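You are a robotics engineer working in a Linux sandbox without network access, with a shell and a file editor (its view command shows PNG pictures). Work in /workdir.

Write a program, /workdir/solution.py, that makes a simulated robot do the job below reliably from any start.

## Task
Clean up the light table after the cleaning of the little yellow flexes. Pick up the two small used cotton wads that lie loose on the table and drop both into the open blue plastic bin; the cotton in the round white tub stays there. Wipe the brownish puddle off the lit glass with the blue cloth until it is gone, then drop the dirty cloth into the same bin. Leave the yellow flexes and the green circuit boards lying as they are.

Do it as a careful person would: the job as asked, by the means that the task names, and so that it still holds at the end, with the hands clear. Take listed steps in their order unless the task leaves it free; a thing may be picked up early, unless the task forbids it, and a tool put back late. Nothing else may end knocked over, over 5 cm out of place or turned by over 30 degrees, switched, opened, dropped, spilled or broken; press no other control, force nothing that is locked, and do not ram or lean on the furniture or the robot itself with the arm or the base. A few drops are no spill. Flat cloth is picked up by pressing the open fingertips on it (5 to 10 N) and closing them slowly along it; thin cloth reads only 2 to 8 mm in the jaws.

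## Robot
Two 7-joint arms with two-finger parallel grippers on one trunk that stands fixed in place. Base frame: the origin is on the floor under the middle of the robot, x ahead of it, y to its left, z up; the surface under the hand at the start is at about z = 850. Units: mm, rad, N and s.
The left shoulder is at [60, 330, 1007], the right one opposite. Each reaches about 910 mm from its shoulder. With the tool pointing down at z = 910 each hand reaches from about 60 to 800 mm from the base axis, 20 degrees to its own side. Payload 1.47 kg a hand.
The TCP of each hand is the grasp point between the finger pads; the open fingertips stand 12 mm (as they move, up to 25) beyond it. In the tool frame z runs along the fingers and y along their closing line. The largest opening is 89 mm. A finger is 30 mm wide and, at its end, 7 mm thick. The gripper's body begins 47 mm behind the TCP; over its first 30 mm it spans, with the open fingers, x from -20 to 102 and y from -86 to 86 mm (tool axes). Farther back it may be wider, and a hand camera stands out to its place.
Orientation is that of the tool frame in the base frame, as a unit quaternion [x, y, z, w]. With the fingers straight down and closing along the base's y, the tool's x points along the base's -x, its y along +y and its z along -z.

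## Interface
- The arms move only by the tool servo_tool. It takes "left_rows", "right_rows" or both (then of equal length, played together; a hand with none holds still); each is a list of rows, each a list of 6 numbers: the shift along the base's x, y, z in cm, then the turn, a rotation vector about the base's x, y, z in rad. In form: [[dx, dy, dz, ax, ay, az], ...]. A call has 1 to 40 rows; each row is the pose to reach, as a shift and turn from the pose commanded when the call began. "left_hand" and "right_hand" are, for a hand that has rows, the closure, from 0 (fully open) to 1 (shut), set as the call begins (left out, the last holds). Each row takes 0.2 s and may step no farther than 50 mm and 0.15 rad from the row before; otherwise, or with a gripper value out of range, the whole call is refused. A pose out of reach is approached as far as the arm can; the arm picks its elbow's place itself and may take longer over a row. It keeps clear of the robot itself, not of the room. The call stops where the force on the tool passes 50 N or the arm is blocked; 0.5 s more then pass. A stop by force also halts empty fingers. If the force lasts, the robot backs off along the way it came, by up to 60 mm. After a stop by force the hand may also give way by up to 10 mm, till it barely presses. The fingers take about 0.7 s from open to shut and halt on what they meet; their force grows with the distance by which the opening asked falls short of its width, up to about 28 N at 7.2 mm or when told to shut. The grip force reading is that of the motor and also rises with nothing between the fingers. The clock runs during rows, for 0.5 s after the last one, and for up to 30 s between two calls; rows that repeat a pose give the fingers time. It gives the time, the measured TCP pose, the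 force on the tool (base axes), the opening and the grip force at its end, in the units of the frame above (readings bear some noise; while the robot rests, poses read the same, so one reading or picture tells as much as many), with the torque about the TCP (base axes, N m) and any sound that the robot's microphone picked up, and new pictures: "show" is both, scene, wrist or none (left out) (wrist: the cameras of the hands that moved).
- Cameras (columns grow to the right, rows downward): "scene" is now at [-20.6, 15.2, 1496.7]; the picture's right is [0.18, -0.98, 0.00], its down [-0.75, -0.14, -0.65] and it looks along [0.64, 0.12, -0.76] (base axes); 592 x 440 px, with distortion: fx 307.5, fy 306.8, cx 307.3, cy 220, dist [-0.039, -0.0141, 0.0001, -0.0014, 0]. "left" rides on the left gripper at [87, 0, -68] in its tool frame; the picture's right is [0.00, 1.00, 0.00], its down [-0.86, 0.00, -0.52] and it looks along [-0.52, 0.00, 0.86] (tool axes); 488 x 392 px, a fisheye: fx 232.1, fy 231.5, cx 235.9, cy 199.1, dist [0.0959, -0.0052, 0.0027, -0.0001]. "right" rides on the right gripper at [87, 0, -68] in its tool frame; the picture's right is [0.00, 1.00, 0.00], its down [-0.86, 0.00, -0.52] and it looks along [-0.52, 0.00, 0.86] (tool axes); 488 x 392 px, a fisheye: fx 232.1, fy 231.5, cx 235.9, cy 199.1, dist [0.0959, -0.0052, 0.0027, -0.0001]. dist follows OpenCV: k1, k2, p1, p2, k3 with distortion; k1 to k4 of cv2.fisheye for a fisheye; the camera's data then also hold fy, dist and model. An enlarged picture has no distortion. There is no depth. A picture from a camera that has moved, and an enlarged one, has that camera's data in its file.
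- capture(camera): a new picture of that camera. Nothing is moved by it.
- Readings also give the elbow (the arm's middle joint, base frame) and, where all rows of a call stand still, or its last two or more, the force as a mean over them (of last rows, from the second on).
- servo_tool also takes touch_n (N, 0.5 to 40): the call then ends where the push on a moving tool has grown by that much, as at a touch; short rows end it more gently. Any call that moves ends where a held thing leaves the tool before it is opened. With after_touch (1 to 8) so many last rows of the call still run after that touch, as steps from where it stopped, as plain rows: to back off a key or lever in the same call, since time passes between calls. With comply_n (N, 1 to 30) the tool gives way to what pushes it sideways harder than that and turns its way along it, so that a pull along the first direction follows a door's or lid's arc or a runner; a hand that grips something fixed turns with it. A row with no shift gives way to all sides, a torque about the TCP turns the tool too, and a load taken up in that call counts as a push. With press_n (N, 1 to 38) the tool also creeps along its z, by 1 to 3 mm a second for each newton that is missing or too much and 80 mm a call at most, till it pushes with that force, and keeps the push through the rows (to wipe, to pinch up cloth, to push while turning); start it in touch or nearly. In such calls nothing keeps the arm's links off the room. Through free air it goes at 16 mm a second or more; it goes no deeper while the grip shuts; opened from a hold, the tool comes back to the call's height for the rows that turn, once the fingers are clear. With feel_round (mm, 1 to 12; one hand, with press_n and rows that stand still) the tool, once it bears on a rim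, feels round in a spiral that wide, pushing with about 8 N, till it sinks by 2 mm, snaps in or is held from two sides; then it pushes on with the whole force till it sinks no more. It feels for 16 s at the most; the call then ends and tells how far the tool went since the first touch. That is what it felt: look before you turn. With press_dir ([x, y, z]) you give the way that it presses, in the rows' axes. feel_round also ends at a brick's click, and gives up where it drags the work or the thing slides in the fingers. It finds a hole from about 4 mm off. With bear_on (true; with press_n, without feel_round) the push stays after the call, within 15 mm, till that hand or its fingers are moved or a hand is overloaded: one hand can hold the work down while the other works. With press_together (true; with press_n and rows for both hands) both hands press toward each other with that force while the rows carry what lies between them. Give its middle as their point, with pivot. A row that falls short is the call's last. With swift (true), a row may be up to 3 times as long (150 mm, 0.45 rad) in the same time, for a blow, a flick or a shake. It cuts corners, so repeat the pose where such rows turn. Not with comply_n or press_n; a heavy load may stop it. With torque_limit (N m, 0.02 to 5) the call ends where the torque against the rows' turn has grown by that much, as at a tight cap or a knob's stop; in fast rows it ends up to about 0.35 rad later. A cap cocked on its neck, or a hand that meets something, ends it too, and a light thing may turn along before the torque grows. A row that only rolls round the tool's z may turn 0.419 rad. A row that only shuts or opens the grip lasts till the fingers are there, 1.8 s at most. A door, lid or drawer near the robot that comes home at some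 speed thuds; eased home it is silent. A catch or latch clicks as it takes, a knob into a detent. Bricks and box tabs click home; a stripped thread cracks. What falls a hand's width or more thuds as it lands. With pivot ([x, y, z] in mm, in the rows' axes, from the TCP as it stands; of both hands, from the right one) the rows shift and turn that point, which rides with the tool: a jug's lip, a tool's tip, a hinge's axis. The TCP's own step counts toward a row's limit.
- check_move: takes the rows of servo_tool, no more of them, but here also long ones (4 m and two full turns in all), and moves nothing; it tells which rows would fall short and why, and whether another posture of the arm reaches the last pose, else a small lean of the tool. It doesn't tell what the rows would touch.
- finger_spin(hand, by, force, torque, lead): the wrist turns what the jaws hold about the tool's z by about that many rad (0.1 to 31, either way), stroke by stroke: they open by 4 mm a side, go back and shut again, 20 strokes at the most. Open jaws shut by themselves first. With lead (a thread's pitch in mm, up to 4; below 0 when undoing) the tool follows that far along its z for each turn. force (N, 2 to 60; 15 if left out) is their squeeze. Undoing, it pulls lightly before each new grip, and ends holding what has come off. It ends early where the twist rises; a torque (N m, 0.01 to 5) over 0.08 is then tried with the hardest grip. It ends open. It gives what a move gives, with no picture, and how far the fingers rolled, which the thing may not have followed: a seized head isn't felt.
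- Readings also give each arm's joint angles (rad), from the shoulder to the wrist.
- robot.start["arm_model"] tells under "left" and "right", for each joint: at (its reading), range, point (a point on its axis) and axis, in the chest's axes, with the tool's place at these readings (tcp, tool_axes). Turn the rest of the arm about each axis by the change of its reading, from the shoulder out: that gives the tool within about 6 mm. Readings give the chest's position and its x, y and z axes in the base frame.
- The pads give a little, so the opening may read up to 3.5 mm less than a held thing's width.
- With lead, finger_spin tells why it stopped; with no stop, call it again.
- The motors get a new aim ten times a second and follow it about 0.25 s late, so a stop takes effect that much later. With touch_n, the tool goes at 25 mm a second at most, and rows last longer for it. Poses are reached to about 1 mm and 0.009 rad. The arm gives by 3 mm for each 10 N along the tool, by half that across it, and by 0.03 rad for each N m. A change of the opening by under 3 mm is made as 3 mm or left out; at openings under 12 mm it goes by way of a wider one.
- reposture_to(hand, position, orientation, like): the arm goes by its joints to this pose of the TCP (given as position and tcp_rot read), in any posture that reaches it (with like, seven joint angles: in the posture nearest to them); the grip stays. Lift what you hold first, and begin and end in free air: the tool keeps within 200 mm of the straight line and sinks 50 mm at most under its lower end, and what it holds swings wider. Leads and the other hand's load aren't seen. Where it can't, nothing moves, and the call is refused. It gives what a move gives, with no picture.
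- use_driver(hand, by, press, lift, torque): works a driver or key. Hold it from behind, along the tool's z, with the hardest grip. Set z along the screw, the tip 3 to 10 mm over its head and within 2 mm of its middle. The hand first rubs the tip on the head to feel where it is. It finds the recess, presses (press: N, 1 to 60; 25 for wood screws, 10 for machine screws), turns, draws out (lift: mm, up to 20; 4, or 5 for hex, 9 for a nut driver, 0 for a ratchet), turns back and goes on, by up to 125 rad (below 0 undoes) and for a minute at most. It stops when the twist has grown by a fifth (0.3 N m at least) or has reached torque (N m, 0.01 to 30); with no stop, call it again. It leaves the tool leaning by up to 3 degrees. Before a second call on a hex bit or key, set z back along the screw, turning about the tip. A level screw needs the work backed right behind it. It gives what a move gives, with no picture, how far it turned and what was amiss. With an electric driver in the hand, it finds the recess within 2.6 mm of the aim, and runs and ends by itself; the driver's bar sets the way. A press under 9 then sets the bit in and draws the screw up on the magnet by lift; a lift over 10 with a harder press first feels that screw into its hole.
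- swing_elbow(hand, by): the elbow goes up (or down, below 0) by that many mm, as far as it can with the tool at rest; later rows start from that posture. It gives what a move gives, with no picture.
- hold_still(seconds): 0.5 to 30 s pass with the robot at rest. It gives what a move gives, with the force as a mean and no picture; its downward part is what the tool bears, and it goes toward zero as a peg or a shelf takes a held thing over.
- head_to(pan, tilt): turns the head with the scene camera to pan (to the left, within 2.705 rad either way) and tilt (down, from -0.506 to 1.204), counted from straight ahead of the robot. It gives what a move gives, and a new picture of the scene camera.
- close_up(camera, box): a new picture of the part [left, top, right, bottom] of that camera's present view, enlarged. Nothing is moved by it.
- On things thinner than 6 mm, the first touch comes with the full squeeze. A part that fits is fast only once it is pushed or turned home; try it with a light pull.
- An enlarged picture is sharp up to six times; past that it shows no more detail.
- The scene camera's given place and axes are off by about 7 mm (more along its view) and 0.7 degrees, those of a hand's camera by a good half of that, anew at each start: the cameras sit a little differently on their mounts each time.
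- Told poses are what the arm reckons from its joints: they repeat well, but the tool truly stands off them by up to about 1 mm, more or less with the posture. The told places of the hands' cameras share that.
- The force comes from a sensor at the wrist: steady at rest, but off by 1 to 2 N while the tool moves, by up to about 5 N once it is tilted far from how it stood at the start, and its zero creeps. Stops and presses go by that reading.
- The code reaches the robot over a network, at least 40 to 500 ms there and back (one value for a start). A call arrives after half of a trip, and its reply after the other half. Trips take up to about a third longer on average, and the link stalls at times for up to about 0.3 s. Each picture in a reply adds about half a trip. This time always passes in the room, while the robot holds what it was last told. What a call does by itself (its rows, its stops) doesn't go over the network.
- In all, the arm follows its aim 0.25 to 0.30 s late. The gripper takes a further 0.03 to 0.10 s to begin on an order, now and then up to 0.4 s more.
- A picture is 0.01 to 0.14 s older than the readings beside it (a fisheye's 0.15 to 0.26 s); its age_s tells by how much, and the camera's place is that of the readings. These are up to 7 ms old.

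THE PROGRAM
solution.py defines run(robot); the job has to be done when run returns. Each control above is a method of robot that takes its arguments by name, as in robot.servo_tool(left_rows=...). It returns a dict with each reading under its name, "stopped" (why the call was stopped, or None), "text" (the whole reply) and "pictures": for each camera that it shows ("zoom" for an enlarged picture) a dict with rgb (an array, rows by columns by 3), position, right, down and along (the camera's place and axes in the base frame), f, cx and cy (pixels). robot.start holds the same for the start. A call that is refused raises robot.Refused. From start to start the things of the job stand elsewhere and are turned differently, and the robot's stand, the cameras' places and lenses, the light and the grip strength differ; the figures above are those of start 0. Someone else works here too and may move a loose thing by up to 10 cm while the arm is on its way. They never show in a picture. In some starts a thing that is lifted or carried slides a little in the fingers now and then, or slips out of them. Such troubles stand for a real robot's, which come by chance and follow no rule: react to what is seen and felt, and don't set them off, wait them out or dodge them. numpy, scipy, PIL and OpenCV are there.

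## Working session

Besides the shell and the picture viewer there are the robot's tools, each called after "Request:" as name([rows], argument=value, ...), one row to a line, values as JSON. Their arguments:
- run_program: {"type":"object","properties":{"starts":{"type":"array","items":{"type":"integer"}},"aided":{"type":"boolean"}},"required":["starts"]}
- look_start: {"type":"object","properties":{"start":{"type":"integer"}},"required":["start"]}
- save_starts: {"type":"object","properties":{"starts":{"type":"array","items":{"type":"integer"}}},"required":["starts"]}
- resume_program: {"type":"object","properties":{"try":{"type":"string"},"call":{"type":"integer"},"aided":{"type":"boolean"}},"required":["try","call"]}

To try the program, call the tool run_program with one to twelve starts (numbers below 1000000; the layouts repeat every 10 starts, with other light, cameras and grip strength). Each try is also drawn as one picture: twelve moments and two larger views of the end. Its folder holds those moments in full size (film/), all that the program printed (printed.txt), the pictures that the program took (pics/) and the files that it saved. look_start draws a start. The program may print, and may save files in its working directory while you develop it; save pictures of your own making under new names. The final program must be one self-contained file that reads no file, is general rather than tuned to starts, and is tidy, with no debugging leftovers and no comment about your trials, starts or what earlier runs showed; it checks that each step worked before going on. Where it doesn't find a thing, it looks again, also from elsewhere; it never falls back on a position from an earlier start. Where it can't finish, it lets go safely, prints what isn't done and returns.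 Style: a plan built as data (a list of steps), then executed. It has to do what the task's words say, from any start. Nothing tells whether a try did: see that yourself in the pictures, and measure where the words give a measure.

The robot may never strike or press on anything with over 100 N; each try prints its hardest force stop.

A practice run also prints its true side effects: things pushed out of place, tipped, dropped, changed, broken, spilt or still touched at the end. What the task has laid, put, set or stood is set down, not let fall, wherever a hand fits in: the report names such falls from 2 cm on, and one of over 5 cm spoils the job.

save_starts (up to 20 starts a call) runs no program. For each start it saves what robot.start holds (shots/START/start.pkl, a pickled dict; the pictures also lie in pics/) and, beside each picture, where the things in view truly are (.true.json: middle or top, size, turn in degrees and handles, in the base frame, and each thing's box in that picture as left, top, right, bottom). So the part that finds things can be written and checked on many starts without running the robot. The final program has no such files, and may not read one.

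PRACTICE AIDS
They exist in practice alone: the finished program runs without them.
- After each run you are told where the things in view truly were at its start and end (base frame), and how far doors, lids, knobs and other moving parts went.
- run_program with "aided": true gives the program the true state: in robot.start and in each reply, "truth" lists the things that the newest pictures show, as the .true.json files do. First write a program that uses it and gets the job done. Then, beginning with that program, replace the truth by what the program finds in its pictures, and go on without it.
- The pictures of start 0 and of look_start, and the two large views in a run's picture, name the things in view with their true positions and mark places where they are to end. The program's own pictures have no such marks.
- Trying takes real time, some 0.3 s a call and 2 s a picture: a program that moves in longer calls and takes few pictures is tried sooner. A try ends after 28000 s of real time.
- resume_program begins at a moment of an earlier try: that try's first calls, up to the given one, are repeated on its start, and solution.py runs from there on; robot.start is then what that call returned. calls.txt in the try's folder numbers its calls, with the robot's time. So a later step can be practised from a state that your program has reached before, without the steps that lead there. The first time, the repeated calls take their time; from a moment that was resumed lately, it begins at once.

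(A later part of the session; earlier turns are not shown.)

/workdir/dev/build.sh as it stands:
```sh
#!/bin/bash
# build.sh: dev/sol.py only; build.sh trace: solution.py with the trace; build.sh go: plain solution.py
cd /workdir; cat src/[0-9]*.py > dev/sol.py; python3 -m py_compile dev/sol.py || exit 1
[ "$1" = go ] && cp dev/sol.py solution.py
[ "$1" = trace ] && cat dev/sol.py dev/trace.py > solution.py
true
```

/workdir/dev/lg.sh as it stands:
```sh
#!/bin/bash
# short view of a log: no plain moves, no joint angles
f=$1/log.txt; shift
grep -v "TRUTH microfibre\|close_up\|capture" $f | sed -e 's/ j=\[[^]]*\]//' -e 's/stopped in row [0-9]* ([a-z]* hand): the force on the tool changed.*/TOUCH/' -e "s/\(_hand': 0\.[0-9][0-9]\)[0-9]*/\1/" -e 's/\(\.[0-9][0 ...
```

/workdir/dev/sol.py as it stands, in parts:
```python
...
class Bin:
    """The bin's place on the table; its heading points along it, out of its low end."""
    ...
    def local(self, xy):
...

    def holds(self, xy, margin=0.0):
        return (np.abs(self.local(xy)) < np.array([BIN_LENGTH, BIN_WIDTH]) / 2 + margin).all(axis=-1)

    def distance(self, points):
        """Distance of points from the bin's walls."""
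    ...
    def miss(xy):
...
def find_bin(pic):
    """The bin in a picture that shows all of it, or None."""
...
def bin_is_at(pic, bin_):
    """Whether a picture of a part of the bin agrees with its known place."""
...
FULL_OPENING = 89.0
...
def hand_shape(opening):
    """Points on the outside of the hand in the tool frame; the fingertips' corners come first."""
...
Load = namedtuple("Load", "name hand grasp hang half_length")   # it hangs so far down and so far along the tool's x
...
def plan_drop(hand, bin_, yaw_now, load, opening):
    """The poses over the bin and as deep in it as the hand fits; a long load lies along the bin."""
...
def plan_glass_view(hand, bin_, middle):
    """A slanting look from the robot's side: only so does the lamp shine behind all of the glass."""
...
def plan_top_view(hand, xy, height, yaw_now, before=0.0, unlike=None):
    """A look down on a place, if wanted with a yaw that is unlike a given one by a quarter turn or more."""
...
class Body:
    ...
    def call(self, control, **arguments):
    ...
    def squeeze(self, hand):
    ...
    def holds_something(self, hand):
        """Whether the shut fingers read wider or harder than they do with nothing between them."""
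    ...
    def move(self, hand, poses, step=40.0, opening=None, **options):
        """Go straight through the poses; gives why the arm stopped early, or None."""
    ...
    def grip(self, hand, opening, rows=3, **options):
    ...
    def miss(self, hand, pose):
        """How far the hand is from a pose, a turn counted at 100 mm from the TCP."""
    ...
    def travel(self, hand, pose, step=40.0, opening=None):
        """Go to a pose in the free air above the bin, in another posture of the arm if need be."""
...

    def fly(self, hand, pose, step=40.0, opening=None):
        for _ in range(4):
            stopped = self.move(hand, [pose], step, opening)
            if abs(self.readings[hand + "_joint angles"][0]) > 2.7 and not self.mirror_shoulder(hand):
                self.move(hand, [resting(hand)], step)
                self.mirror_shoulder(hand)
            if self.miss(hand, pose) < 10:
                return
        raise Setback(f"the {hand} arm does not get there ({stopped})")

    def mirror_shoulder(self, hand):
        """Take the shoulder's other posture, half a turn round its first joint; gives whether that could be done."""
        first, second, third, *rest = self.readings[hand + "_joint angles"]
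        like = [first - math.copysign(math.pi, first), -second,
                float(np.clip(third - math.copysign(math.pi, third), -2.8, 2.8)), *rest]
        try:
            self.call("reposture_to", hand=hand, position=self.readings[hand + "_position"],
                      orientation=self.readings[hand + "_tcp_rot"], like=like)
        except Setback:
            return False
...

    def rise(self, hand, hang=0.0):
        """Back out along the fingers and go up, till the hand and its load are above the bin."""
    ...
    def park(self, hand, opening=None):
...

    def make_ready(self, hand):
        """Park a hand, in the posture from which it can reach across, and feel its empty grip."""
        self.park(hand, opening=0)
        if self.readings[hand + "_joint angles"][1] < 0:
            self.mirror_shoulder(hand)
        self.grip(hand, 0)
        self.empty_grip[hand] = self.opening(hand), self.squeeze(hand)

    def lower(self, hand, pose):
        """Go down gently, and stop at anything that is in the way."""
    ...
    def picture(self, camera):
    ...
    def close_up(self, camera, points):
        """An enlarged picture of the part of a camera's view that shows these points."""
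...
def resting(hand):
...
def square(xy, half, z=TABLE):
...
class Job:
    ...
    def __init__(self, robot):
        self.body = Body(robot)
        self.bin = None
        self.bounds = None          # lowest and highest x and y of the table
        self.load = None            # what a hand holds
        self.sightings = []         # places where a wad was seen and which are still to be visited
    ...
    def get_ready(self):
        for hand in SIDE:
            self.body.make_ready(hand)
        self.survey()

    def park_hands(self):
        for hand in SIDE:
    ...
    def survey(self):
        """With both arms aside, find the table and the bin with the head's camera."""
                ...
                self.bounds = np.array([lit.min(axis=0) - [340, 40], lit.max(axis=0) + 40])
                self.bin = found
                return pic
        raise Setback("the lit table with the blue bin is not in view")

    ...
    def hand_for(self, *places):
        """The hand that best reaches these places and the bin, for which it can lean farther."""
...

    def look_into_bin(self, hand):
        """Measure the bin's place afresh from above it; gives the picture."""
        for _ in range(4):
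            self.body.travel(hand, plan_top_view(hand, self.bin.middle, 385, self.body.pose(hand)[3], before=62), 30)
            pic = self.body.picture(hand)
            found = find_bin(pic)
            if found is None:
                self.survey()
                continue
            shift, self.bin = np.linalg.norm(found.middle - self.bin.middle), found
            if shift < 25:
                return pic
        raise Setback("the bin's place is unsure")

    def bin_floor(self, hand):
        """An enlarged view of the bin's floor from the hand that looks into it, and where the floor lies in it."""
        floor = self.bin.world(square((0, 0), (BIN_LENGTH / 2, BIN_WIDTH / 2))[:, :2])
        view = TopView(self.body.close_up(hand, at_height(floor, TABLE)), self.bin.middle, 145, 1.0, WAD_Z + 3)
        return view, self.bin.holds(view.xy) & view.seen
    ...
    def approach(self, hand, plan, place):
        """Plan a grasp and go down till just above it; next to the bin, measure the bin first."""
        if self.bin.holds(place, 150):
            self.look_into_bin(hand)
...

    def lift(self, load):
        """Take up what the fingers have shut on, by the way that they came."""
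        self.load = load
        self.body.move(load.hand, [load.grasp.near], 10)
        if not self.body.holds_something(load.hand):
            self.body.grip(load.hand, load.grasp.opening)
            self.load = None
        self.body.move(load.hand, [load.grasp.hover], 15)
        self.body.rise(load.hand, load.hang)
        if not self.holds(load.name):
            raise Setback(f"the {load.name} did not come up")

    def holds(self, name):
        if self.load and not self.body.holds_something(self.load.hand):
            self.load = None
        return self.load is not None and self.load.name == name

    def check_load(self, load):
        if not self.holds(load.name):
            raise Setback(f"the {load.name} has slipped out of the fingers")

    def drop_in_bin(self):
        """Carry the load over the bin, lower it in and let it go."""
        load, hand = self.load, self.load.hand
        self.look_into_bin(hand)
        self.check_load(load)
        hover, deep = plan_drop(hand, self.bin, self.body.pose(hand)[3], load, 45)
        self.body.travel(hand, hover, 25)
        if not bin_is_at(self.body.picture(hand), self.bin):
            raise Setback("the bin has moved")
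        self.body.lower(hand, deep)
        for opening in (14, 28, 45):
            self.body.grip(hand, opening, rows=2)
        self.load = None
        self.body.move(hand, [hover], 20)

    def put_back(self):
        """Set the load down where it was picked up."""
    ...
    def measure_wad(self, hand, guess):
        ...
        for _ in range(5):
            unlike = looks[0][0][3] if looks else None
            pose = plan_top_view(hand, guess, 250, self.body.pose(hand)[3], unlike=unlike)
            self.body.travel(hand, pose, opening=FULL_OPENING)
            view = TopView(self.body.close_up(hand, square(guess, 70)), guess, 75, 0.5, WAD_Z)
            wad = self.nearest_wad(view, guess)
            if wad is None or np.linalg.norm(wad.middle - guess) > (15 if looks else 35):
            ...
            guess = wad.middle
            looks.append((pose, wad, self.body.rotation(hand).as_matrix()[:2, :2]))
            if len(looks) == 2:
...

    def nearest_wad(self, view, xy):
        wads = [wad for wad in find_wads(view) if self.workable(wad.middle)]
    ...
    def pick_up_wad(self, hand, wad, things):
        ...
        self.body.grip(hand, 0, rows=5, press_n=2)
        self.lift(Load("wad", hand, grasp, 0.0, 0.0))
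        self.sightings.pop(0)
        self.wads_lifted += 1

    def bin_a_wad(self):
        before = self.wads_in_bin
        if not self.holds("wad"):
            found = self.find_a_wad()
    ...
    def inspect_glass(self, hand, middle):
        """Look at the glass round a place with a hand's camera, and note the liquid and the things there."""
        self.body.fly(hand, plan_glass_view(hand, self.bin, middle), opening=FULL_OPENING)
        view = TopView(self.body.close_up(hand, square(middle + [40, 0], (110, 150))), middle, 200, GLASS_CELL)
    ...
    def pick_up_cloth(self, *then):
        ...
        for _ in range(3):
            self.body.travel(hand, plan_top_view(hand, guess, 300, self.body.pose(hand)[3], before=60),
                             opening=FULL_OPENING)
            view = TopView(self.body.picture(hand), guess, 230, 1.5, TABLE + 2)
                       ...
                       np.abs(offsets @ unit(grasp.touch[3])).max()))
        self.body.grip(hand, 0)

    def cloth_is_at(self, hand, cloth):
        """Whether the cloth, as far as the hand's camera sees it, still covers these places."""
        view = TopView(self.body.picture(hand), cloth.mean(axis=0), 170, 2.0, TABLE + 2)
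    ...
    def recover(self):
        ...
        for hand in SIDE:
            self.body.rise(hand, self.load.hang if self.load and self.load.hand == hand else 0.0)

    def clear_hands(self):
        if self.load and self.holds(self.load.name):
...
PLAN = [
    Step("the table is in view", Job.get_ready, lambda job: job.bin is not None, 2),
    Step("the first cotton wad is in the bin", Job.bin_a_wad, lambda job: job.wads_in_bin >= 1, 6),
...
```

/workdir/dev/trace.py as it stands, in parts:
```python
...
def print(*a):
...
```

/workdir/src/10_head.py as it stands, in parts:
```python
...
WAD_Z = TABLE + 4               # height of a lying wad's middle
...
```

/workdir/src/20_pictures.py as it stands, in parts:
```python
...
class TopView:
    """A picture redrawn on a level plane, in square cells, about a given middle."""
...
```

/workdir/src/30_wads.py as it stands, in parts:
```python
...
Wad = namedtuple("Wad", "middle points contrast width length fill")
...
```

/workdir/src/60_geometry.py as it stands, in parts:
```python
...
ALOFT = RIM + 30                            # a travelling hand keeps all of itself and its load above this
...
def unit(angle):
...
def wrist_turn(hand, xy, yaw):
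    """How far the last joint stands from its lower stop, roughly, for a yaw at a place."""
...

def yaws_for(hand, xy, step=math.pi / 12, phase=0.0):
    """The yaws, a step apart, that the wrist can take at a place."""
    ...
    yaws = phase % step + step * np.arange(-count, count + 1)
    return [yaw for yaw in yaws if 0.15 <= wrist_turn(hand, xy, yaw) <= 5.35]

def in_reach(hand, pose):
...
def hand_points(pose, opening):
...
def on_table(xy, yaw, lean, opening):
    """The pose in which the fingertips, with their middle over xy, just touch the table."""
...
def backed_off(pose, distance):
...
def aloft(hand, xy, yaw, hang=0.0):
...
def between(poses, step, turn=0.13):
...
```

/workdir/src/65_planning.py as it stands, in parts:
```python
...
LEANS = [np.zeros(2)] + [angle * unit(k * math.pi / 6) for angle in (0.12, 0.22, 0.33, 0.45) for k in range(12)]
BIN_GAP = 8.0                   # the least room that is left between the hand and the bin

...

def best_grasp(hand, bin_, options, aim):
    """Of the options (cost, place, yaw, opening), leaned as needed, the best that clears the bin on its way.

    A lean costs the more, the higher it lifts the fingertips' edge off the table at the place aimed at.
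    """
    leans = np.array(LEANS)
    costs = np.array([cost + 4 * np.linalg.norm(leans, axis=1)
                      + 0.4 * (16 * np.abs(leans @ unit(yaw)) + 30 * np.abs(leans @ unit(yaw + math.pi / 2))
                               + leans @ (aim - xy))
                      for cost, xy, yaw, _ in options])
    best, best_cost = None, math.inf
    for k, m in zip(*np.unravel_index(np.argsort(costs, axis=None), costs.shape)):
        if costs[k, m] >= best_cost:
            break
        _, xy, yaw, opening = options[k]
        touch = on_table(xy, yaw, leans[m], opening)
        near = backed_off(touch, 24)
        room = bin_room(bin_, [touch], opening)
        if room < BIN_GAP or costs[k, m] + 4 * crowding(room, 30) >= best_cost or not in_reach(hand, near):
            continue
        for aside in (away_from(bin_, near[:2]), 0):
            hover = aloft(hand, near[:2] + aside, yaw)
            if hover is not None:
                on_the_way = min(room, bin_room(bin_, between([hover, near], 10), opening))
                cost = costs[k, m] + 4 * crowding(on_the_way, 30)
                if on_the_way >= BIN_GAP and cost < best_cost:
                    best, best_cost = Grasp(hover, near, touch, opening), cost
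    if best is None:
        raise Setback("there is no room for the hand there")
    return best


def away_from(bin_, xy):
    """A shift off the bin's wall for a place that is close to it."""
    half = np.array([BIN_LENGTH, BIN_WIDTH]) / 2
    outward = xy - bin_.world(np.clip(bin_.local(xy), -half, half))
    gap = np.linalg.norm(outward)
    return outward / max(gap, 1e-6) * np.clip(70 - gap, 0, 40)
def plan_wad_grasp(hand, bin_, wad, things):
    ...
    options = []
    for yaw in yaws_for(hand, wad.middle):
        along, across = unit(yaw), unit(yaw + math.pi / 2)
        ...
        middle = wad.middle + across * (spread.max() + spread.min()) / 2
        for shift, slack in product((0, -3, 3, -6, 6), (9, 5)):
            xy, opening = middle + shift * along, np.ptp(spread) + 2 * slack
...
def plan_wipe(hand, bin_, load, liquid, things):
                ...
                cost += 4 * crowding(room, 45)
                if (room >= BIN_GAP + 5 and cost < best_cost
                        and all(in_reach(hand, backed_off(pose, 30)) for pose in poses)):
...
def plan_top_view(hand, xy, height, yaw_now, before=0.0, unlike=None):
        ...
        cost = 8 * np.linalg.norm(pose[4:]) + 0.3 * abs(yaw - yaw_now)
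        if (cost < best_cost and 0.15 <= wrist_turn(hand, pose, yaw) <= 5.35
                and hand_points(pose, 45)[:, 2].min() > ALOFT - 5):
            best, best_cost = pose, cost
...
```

```bash
cd /workdir && cp -r src dev/src_v2 && python3 - <<'E'
import re
def sub(f, old, new, n=1):
    s=open(f).read(); assert s.count(old)==n, (f, old, s.count(old)); open(f,'w').write(s.replace(old,new))
G,P,B,J='src/60_geometry.py','src/65_planning.py','src/70_body.py','src/80_job.py'
sub(G,'''def yaws_for(hand, xy, step=math.pi / 12, phase=0.0):''','''def wrist_allows(hand, xy, yaw):
    return 0.15 <= wrist_turn(hand, xy, yaw) <= 5.75


def yaws_for(hand, xy, step=math.pi / 12, phase=0.0):''')
sub(G,"if 0.15 <= wrist_turn(hand, xy, yaw) <= 5.35]","if wrist_allows(hand, xy, yaw)]")
sub(P,'''        if (cost < best_cost and 0.15 <= wrist_turn(hand, pose, yaw) <= 5.35
                and hand_points(pose, 45)[:, 2].min() > ALOFT - 5):''','''        if cost < best_cost and wrist_allows(hand, pose, yaw) and hand_points(pose, 45)[:, 2].min() > ALOFT - 5:''')
s=open(P).read()
a=s.index('def best_grasp'); b=s.index('def away_from')
s=s[:a]+'''def best_grasp(hand, bin_, options, aim):
    """Of the options (cost, place, yaw, opening), leaned as needed, the best that clears the bin on its way.

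    A lean costs the more, the higher it lifts the fingertips off the table at the place aimed at.
    """
    along, across = TIP_LEANS.T
    costs = np.array([cost + 2 * np.hypot(along, across)
                      + (16 * abs(along) + (aim - xy) @ unit(yaw) * along + (opening / 2 + 8) * abs(across)) ** 2 / 6
                      for cost, xy, yaw, opening in options])
    best, best_cost = None, math.inf
    for k, m in zip(*np.unravel_index(np.argsort(costs, axis=None), costs.shape)):
        if costs[k, m] >= min(best_cost, 25):
            break
        _, xy, yaw, opening = options[k]
        touch = on_table(xy, yaw, along[m] * unit(yaw) + across[m] * unit(yaw + math.pi / 2), opening)
        near = backed_off(touch, 24)
        room = bin_room(bin_, [touch], opening)
        if room < BIN_GAP or costs[k, m] + 4 * crowding(room, 30) >= best_cost or not in_reach(hand, near):
            continue
        for hover in ways_down(hand, bin_, near):
            on_the_way = min(room, bin_room(bin_, between([hover, near], 10), opening))
            cost = costs[k, m] + 4 * crowding(on_the_way, 30)
            if on_the_way >= BIN_GAP and cost < best_cost:
                best, best_cost = Grasp(hover, near, touch, opening), cost
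    if best is None:
        raise Setback("there is no room for the hand there")
    return best


def ways_down(hand, bin_, near):
    """Poses above the bin from which to come down: along the fingers, from beside the bin, or straight."""
    behind = backed_off(near, (ALOFT - hand_points(near, 45)[:, 2].min()) / math.cos(np.linalg.norm(near[4:])))
    poses = [behind] + [aloft(hand, near[:2] + aside, near[3]) for aside in (away_from(bin_, near[:2]), 0)]
    return [pose for pose in poses if pose is not None and in_reach(hand, pose)]


'''+s[b:]
open(P,'w').write(s)
sub(P,'''BIN_GAP = 8.0 ''','''TIP_LEANS = np.array(list(product(np.arange(-8, 9) * 0.055, (0, -0.1, 0.1))))    # along and across the fingers' width
BIN_GAP = 6.0 ''')
sub(P,"for yaw in yaws_for(hand, wad.middle):","for yaw in yaws_for(hand, wad.middle, phase=bin_.heading):")
sub(P,"product((0, -3, 3, -6, 6), (9, 5))","product((0, -3, 3, -6, 6, -9, 9), (9, 5))")
sub(P,"room >= BIN_GAP + 5","room >= 2 * BIN_GAP")
E
dev/build.sh; cat > dev/t9.py <<'E'
import sys,time; sys.path.insert(0,'dev'); from sol import *
def wad_at(xy,ang):
    g=np.array(list(product(np.arange(-14,14,.5),repeat=2))); g=g[(g[:,0]/13.5)**2+(g[:,1]/9.5)**2<1]
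    return Wad(np.array(xy,float),xy+g@np.array([unit(ang),unit(ang+math.pi/2)]),5,19,27,.7)
b=Bin(572,355,math.radians(129))
for xy in [(666,250),(662,252),(659,255),(656,260),(672,243),(680,232)]:
    t=time.time()
    try:
        g=plan_wad_grasp('left',b,wad_at(xy,.5),np.zeros((0,2)))
        l=g.touch[4:]; y=g.touch[3]
        print(xy,'wall',(-b.local(np.array(xy))[0]-117.5).round(1),g.touch.round(2),'along %.2f across %.2f'%(l@unit(y),l@unit(y+math.pi/2)),'room %.1f'%bin_room(b,[g.touch],g.opening),g.hover.round(2),'%.1fs'%(time.time()-t))
    except Setback as e: print(xy,e,time.time()-t)
E
python3 dev/t9.py
```

```text
(666, 250) wall 23.3 [ 6.6847e+02  2.4695e+02  8.7618e+02  5.3900e+00 -1.0000e-01  1.3000e-01] along -0.17 across -0.00 room 6.7 [ 695.42  213.67 1031.      5.39    0.      0.  ] 0.9s
(662, 252) wall 19.2 [ 6.6824e+02  2.4429e+02  8.7618e+02  5.3900e+00 -1.0000e-01  1.3000e-01] along -0.17 across -0.00 room 6.7 [ 693.98  212.51 1031.      5.39    0.      0.  ] 1.2s
(659, 255) wall 15.0 [ 6.6713e+02  2.4496e+02  8.7618e+02  5.3900e+00 -1.0000e-01  1.3000e-01] along -0.17 across -0.00 room 6.7 [ 693.63  212.23 1031.      5.39    0.      0.  ] 1.3s
(656, 260) there is no room for the hand there 2.195723056793213
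(672, 243) wall 32.5 [ 6.7069e+02  2.4462e+02  8.7618e+02  5.3900e+00 -1.0000e-01  1.3000e-01] along -0.17 across -0.00 room 6.7 [ 695.62  213.84 1031.      5.39    0.      0.  ] 0.8s
(680, 232) wall 46.1 [ 6.8030e+02  2.3162e+02  8.7732e+02  2.2500e+00 -1.7000e-01  2.1000e-01] along 0.28 across 0.00 room 11.5 [ 695.07  213.39 1031.      2.25    0.      0.  ] 0.8s
```

```bash
cd /workdir && cat >> dev/t9.py <<'E'
for sh in (0,3,6):
  for a in (0.055,0.11,0.165,0.22,0.275):
    y=b.heading+math.pi; xy=np.array([666,250])+sh*unit(y)
    p=on_table(xy,y,-a*unit(y),42); d=b.distance(hand_points(p,42)); k=np.argsort(d)
    hs=hand_shape(42); seen=[]
    for i in k[:60]:
        key=(round(hs[i][0]),round(hs[i][2]))
        if key not in [s[0] for s in seen]: seen.append((key,round(d[i],1)))
    print(sh,a,seen[:5])
E
python3 dev/t9.py | tail -15; ls runs/013_start0 runs/014_start0 runs/015_start0; cat runs/015_start0/printed.txt | tail -30
```

```text
0 0.055 [((32, -95), np.float64(0.0)), ((32, -80), np.float64(0.0)), ((28, -57), np.float64(0.0)), ((28, -45), np.float64(0.0)), ((28, -68), np.float64(0.4))]
0 0.11 [((32, -80), np.float64(2.9)), ((28, -45), np.float64(3.0)), ((28, -57), np.float64(4.3)), ((48, -99), np.float64(4.3)), ((32, -95), np.float64(4.5))]
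0 0.165 [((48, -99), np.float64(6.9)), ((28, -45), np.float64(7.0)), ((16, 24), np.float64(7.5)), ((56, -99), np.float64(8.2)), ((32, -80), np.float64(8.8))]
0 0.22 [((64, -88), np.float64(4.2)), ((16, 24), np.float64(7.6)), ((48, -99), np.float64(9.6)), ((16, 15), np.float64(9.6)), ((56, -99), np.float64(10.8))]
0 0.275 [((64, -88), np.float64(4.5)), ((16, 24), np.float64(7.9)), ((72, -75), np.float64(8.1)), ((72, -88), np.float64(8.1)), ((72, -89), np.float64(8.6))]
3 0.055 [((32, -80), np.float64(0.0)), ((32, -95), np.float64(0.8)), ((28, -45), np.float64(2.1)), ((28, -57), np.float64(2.7)), ((28, -68), np.float64(3.4))]
3 0.11 [((48, -99), np.float64(4.3)), ((32, -80), np.float64(5.9)), ((28, -45), np.float64(6.0)), ((56, -99), np.float64(7.1)), ((28, -57), np.float64(7.3))]
3 0.165 [((48, -99), np.float64(6.9)), ((64, -88), np.float64(7.5)), ((56, -99), np.float64(8.2)), ((28, -45), np.float64(10.0)), ((16, 24), np.float64(10.5))]
3 0.22 [((64, -88), np.float64(1.9)), ((72, -88), np.float64(9.3)), ((72, -89), np.float64(9.4)), ((16, 24), np.float64(10.6)), ((56, -99), np.float64(10.8))]
3 0.275 [((64, -88), np.float64(4.5)), ((72, -75), np.float64(5.1)), ((72, -88), np.float64(6.9)), ((72, -89), np.float64(7.5)), ((72, -62), np.float64(8.7))]
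6 0.055 [((48, -99), np.float64(1.6)), ((32, -80), np.float64(3.0)), ((32, -95), np.float64(3.8)), ((28, -45), np.float64(5.1)), ((28, -57), np.float64(5.7))]
6 0.11 [((48, -99), np.float64(4.3)), ((56, -99), np.float64(5.5)), ((32, -80), np.float64(8.9)), ((28, -45), np.float64(9.0)), ((28, -57), np.float64(10.3))]
6 0.165 [((64, -88), np.float64(4.5)), ((48, -99), np.float64(7.2)), ((56, -99), np.float64(8.2)), ((64, -99), np.float64(9.9)), ((64, -102), np.float64(12.2))]
6 0.22 [((64, -88), np.float64(1.8)), ((72, -88), np.float64(6.6)), ((72, -89), np.float64(6.8)), ((72, -75), np.float64(8.3)), ((56, -99), np.float64(10.9))]
6 0.275 [((72, -75), np.float64(2.1)), ((64, -88), np.float64(4.5)), ((72, -62), np.float64(5.7)), ((72, -88), np.float64(6.7)), ((72, -89), np.float64(7.4))]
runs/013_start0:
calls.txt
film
film.png
log.txt
pics
printed.txt
solution.py

runs/014_start0:
calls.txt
film
film.png
hand.pkl
pics
printed.txt
solution.py

runs/015_start0:
calls.txt
film
film.png
hand.pkl
pics
printed.txt
solution.py
```

```bash
cd /workdir && cat > dev/ed.py <<'E'
def sub(f, old, new, n=1):
    s=open(f).read(); assert s.count(old)==n, (f, old, s.count(old)); open(f,'w').write(s.replace(old,new))
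def cut(f, start, end, new):
    s=open(f).read(); a=s.index(start); b=s.index(end,a); open(f,'w').write(s[:a]+new+s[b:])
H,PI,WA,BI,GL,G,P,B,J,PL=['src/'+n+'.py' for n in '10_head 20_pictures 30_wads 40_bin 50_glass 60_geometry 65_planning 70_body 80_job 90_plan'.split()]
E
python3 - <<'E'
import sys; sys.path.insert(0,'dev'); from ed import *
cut(B,'    def fly(','    def rise(','''    def fly(self, hand, pose, step=40.0, opening=None):
        for _ in range(3):
            stopped = self.move(hand, [pose], step, opening)
            if self.miss(hand, pose) < 10:
                return
            self.unwind(hand)
        raise Setback(f"the {hand} arm does not get there ({stopped})")

    def unwind(self, hand):
        """If the shoulder's first joint is at its stop, go aside and take the posture half a turn from it."""
        if abs(self.readings[hand + "_joint angles"][0]) > 2.8:
            self.move(hand, [resting(hand)])
            first, second, third, *rest = self.readings[hand + "_joint angles"]
            like = [first - math.copysign(math.pi, first), -second,
                    float(np.clip(third - math.copysign(math.pi, third), -2.8, 2.8)), *rest]
            self.call("reposture_to", hand=hand, position=self.readings[hand + "_position"],
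                      orientation=self.readings[hand + "_tcp_rot"], like=like)

''')
cut(B,'    def make_ready(','    def lower(','''    def make_ready(self, hand):
        """Park a hand and feel its empty grip."""
        self.park(hand, opening=0)
        self.grip(hand, 0)
        self.empty_grip[hand] = self.opening(hand), self.squeeze(hand)

''')
sub(J,'''        self.bin = None
''','''        self.bin = None
        self.bin_is_measured = False    # from above; the head's camera tells its place only roughly
''')
sub(J,'''            self.body.make_ready(hand)
        self.survey()
''','''            self.body.make_ready(hand)
        self.survey()
        self.look_into_bin(self.hand_for(self.bin.middle))
''')
sub(J,'''                self.bin = found
                return pic
''','''                if not (self.bin_is_measured and self.bin.is_near(found, 40)):
                    self.bin, self.bin_is_measured = found, False
                return pic
''')
sub(BI,'''    def holds(self, xy''','''    def is_near(self, other, distance):
        return (np.linalg.norm(other.middle - self.middle) < distance
                and abs(math.sin(other.heading - self.heading)) < 0.2)

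    def holds(self, xy''')
cut(J,'    def look_into_bin(','    def bin_floor(','''    def look_into_bin(self, hand):
        """Measure the bin's place afresh from above it. A cloth in the hand hides a part of it."""
        for _ in range(4):
            self.body.travel(hand, plan_top_view(hand, self.bin.middle, 385, self.body.pose(hand)[3], before=62), 30)
            pic = self.body.picture(hand)
            if self.bin_is_measured and self.holds("cloth") and bin_is_at(pic, self.bin):
                return
            found = find_bin(pic)
            self.bin_is_measured = found is not None and found.is_near(self.bin, 35)
            if found is None:
                self.survey()
            else:
                self.bin = found
            if self.bin_is_measured:
                return
        raise Setback("the bin's place is unsure")

''')
sub(J,"        if self.bin.holds(place, 150):","        if self.bin.holds(place, 150) or not self.bin_is_measured:")
cut(J,'    def lift(','    def put_back(','''    def lift(self, load):
        """Take up what the fingers have shut on, by the way that they came."""
        self.load = load
        self.body.move(load.hand, [load.grasp.near], 10)
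        self.body.move(load.hand, [load.grasp.hover], 15)
        self.body.rise(load.hand, load.hang)

    def holds(self, name):
        """Whether a hand holds that thing. Squeezed cotton is too thin to tell: it counts as held till let go."""
        if self.load and self.load.name == "cloth" and self.body.opening(self.load.hand) < 1.0:
            self.load = None
        return self.load is not None and self.load.name == name

    def check_load(self, load):
        if not self.holds(load.name):
            raise Setback(f"the {load.name} is not in the fingers")

    def drop_in_bin(self):
        """Carry the load over the bin, lower it in and let it go."""
        load, hand = self.load, self.load.hand
        if not self.bin_is_measured:
            self.look_into_bin(hand)
        hover, deep = plan_drop(hand, self.bin, self.body.pose(hand)[3], load, 45)
        self.body.travel(hand, hover, 25)
        self.check_load(load)
        self.bin_is_measured = bin_is_at(self.body.picture(hand), self.bin)
        if not self.bin_is_measured:
            raise Setback("the bin has moved")
        self.body.lower(hand, deep)
        for opening in (14, 28, 45):
            self.body.grip(hand, opening, rows=2)
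        self.load = None
        self.body.move(hand, [hover], 20)

''')
sub(J,'''            unlike = looks[0][0][3] if looks else None
            pose = plan_top_view(hand, guess, 250, self.body.pose(hand)[3], unlike=unlike)
            self.body.travel(hand, pose, opening=FULL_OPENING)
            view = TopView(self.body.close_up(hand, square(guess, 70)), guess, 75, 0.5, WAD_Z)
''','''            view = self.look_down(hand, guess, unlike=looks[0][0] if looks else None)
''')
sub(J,"looks.append((pose, wad,","looks.append((self.body.pose(hand)[3], wad,")
sub(J,'''    def nearest_wad(''','''    def look_down(self, hand, xy, unlike=None):
        """An enlarged view of a place from straight above it."""
        self.body.travel(hand, plan_top_view(hand, xy, 250, self.body.pose(hand)[3], unlike=unlike))
        return TopView(self.body.close_up(hand, square(xy, 70)), xy, 75, 0.5, WAD_Z)

    def nearest_wad(''')
sub(J,'''        self.lift(Load("wad", hand, grasp, 0.0, 0.0))
''','''        self.lift(Load("wad", hand, grasp, 0.0, 0.0))
        if not self.body.holds_something(hand):
            still = self.nearest_wad(self.look_down(hand, wad.middle), wad.middle)
            if still is not None and np.linalg.norm(still.middle - wad.middle) < 30:
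                self.load = None
                raise Setback("the wad did not come up")
''')
sub(J,'''        self.body.grip(hand, 0)

    def cloth_is_at''','''        self.body.grip(hand, 0)
        self.check_load(self.load)

    def cloth_is_at''')
sub(J,'''            self.body.rise(hand, self.load.hang if self.load and self.load.hand == hand else 0.0)
''','''            self.body.rise(hand, self.load.hang if self.load and self.load.hand == hand else 0.0)
            self.body.unwind(hand)
''')
sub(J,"plan_glass_view(hand, self.bin, middle), opening=FULL_OPENING)","plan_glass_view(hand, self.bin, middle))")
sub(J,'''before=60),
                             opening=FULL_OPENING)''','''before=60))''')
sub(PL,"lambda job: job.bin is not None, 2","lambda job: job.bin_is_measured, 3")
sub(PL,"the table is in view","the bin is found")
E
dev/build.sh trace
```

```text
(no output)
```

Request:
run_program(starts=[5], aided=true)

```text
start 5: the program ran to its end; ended at 270 s after 122 calls; force stops 0; side effects: none; picture: runs/017_start5/film.png
truly, at the start (base frame, mm): used cotton wad middle [530.0, -61.0, 853.0]; parts bin middle [572.0, 355.0, 912.0], turned -141.0 degrees; microfibre cloth middle [343.0, -102.0, 851.0], its own corners [[266.0, -28.0, 851.0], [270.0, -175.0, 851.0], [417.0, -175.0, 851.0], [413.0, -28.0, 851.0]], 100% lying open
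truly, at the end (base frame, mm): parts bin middle [572.0, 355.0, 912.0], turned -141.0 degrees; microfibre cloth middle [575.0, 346.0, 868.0], its own corners [[573.0, 283.0, 855.0], [630.0, 307.0, 855.0], [584.0, 380.0, 855.0], [538.0, 382.0, 855.0]], 36% lying open
truly, parts that move: curled end of the flex turns from 0 (shut) to 80 (open) degrees: 1.3 at the start, 1.3 to 1.4 on the way, 1.3 at the end; middle of the flex turns from 0 (shut) to 80 (open) degrees: 0 at the start, 0 to 0 on the way, 0 at the end; tweezer leg turns from 0 (shut) to 4 (open) degrees: -0 at the start, -0 to -0 on the way, -0 at the end; solvent dish slides from 0 (shut) to 6 (open) mm: -0 at the start, -0 to -0 on the way, -0 at the end; dispenser lid turns from 0 (shut) to 115 (open) degrees: 115 at the start, 115 to 115 on the way, 115 at the end; middle of the flex turns from 0 (shut) to 80 (open) degrees: 0 at the start, 0 to 0 on the way, 0 at the end; middle of the flex turns from 0 (shut) to 80 (open) degrees: 0 at the start, 0 to 0 on the way, 0 at the end; curled end of the flex turns from 0 (shut) to 80 (open) degrees: 1.4 at the start, 1.4 to 1.4 on the way, 1.4 at the end
Done: the bin is found.
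Done: the first cotton wad is in the bin.
Done: the second cotton wad is in the bin.
Done: the puddle is wiped off the glass.
Done: the cloth is in the bin.
Done: the hands are clear.
```

```bash
cd /workdir && W=200 dev/lg.sh runs/017_start5 | sed -n '36,92p'
```

```text
   > bin_is_at True (0.1s)
24 t=59.1 servo left n=11 {'touch_n': 7} p=[578. 342. 935.] [ 0.69  0.   -0.  ] F=[-0.4, 0.0, -0.2] w=0.8 gf=28.1 el=1281  
      TRUTH used cotton wad [579.0, 343.0, 917.0] 
25 t=60.5 servo left n=2 {'left_hand': 0.84} p=[578. 342. 935.] [ 0.69  0.   -0.  ] F=[-0.3, -0.1, -0.2] w=13.6 gf=0.0 el=1281  
26 t=61.8 servo left n=2 {'left_hand': 0.68} p=[578. 342. 935.] [ 0.69  0.   -0.  ] F=[-0.4, 0.3, 0.0] w=27.6 gf=0.0 el=1281  
      TRUTH used cotton wad [570.0, 335.0, 857.0] 
27 t=63.2 servo left n=2 {'left_hand': 0.49} p=[578. 342. 935.] [ 0.69  0.   -0.  ] F=[-0.3, 0.2, 0.1] w=44.8 gf=0.0 el=1281  
28 t=65.2 servo left n=6 {} p=[ 578.  340. 1031.] [ 0.69 -0.   -0.01] F=[-0.3, 0.1, -0.1] w=44.8 gf=0.1 el=1288  
29 t=67.2 servo left n=6 {} p=[ 587.  370. 1167.] [0.78 0.   0.  ] F=[-0.1, 0.3, -0.2] w=44.8 gf=0.0 el=1270  
   > find_bin Bin([568.4 351.9], 220) (0.2s)
   > wads_on_floor 1 (0.0s)
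##### Done: the first cotton wad is in the bin.
32 t=70.7 servo left n=8 {} p=[ 290.  451. 1190.] [0.55 0.   0.  ] F=[-0.4, 0.1, 0.1] w=44.8 gf=0.1 el=1241  
33 head_to {'pan': 0.0, 'tilt': 0.85}
   > find_bin Bin([585.  377.5], 220) (0.3s)
   > find_wads [] (0.6s)
   > find_wads [] (0.4s)
   > find_wads [] (0.4s)
   > find_wads [Wad([ 163.6 -172.3] c=1.3 27x29)] (0.2s)
   > find_wads [] (0.1s)
   > find_wads [Wad([ 163.8 -171.7] c=1.3 28x28)] (0.1s)
40 t=79.4 servo left n=12 {} p=[ 658.  282. 1102.] [ 1.83 -0.    0.  ] F=[-0.3, 0.1, 0.0] w=44.8 gf=0.1 el=1229  
   > find_wads [Wad([666.8 247.9] c=6.8 17x27), Wad([570.2 333.4] c=1.1 21x22)] (0.4s)
42 t=81.9 servo left n=4 {} p=[ 644.  331. 1031.] [ 1.83 -0.    0.  ] F=[-0.3, 0.2, -0.2] w=44.8 gf=0.0 el=1253  
   > find_wads [Wad([666.  249.5] c=7.4 19x27)] (0.1s)
44 t=85.9 servo left n=14 {} p=[ 582.  227. 1032.] [ 3.4   0.01 -0.  ] F=[-0.4, -0.1, -0.3] w=44.8 gf=0.0 el=1282  
   > find_wads [Wad([664.9 249.9] c=7.4 19x26)] (0.1s)
   > measure_wad [Wad([665.3 249.1] c=7.4 19x26), 812 pts at [697. 259.]] (0.3s)
46 t=88.7 servo left n=8 {} p=[ 544.  346. 1167.] [ 3.4 -0.   0. ] F=[-0.2, -0.2, -0.6] w=44.8 gf=0.0 el=1293  
   > find_bin Bin([571.9 355.6], 219) (0.3s)
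   > plan_wad_grasp [[694.44, 213.65, 1031.0, 5.4, 0.0, 0.0], [670.35, 243.1, 899.85, 5.4, -0.1, 0.13], [667.85, 246.15, 876.18, 5.4, -0.1, 0.13], 43.78] (1.0s)
48 t=94.6 servo left n=17 {'left_hand': 0.50} p=[ 695.  214. 1030.] [ 5.4 -0.   0. ] F=[-0.4, -0.1, -0.1] w=44.8 gf=0.1 el=1175  
49 t=101.0 servo left n=15 {'touch_n': 7} p=[671. 243. 901.] [ 5.4  -0.1   0.12] F=[-0.4, 0.1, 0.0] w=44.8 gf=0.0 el=1158  
50 t=104.8 servo left n=18 {'touch_n': 2.5} p=[668. 246. 876.] [ 5.39 -0.1   0.13] F=[-0.6, 0.0, 0.3] w=44.0 gf=0.1 el=1155 TOUCH
51 t=107.2 servo left n=5 {'left_hand': 1.0, 'press_n': 2} p=[667. 246. 877.] [ 5.39 -0.1   0.13] F=[-0.3, -0.1, 2.0] w=0.8 gf=28.2 el=1156  
      TRUTH cotton wad [663.0, 251.0, 854.0] 
52 t=108.8 servo left n=4 {} p=[670. 243. 899.] [ 5.4  -0.1   0.13] F=[-0.6, 0.2, -0.3] w=0.8 gf=28.4 el=1158  
      TRUTH cotton wad [666.0, 248.0, 875.0] 
53 t=111.7 servo left n=11 {} p=[ 694.  214. 1031.] [ 5.4  -0.01 -0.  ] F=[-0.2, 0.2, 0.0] w=0.8 gf=27.7 el=1174  
      TRUTH cotton wad [693.0, 215.0, 1007.0] 
   > plan_drop [[581.37, 344.03, 1031.0, 3.83, 0.0, 0.0], [581.37, 344.03, 935.0, 3.83, 0.0, 0.0]] (0.0s)
54 t=115.3 servo left n=14 {} p=[ 581.  343. 1031.] [ 3.82 -0.   -0.01] F=[-0.3, 0.0, -0.5] w=0.8 gf=27.4 el=1283  
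      TRUTH cotton wad [582.0, 345.0, 1007.0] 
   > bin_is_at True (0.0s)
56 t=120.5 servo left n=11 {'touch_n': 7} p=[582. 344. 935.] [ 3.83 -0.    0.  ] F=[-0.3, 0.4, -0.2] w=0.8 gf=27.8 el=1273  
      TRUTH cotton wad [583.0, 346.0, 911.0] 
57 t=121.9 servo left n=2 {'left_hand': 0.84} p=[582. 344. 935.] [ 3.83 -0.    0.  ] F=[-0.3, 0.2, 0.1] w=13.6 gf=0.0 el=1274  
      TRUTH cotton wad [566.0, 368.0, 858.0] 
58 t=123.3 servo left n=2 {'left_hand': 0.68} p=[582. 344. 935.] [ 3.83 -0.    0.  ] F=[-0.3, 0.2, 0.0] w=27.6 gf=0.1 el=1274  
59 t=124.7 servo left n=2 {'left_hand': 0.49} p=[582. 344. 935.] [ 3.83 -0.    0.  ] F=[-0.1, 0.2, -0.2] w=44.8 gf=0.1 el=1274  
60 t=126.6 servo left n=6 {} p=[ 582.  344. 1031.] [3.83 0.   0.  ] F=[-0.1, 0.1, 0.3] w=44.8 gf=0.0 el=1284  
61 t=128.6 servo left n=6 {} p=[ 554.  338. 1167.] [3.92 0.01 0.  ] F=[-0.5, 0.1, -0.1] w=44.8 gf=0.1 el=1288  
   > find_bin Bin([570.5 356.5], 219) (0.3s)
   > wads_on_floor 2 (0.0s)
##### Done: the second cotton wad is in the bin.
64 t=133.1 servo left n=14 {} p=[ 423.  394. 1178.] [2.24 0.   0.  ] F=[-0.2, 0.0, -0.3] w=44.8 gf=0.1 el=1274  
65 t=136.7 servo left n=14 {} p=[ 290.  450. 1190.] [0.55 0.   0.  ] F=[-0.2, 0.0, 0.2] w=44.8 gf=0.0 el=1166  
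```

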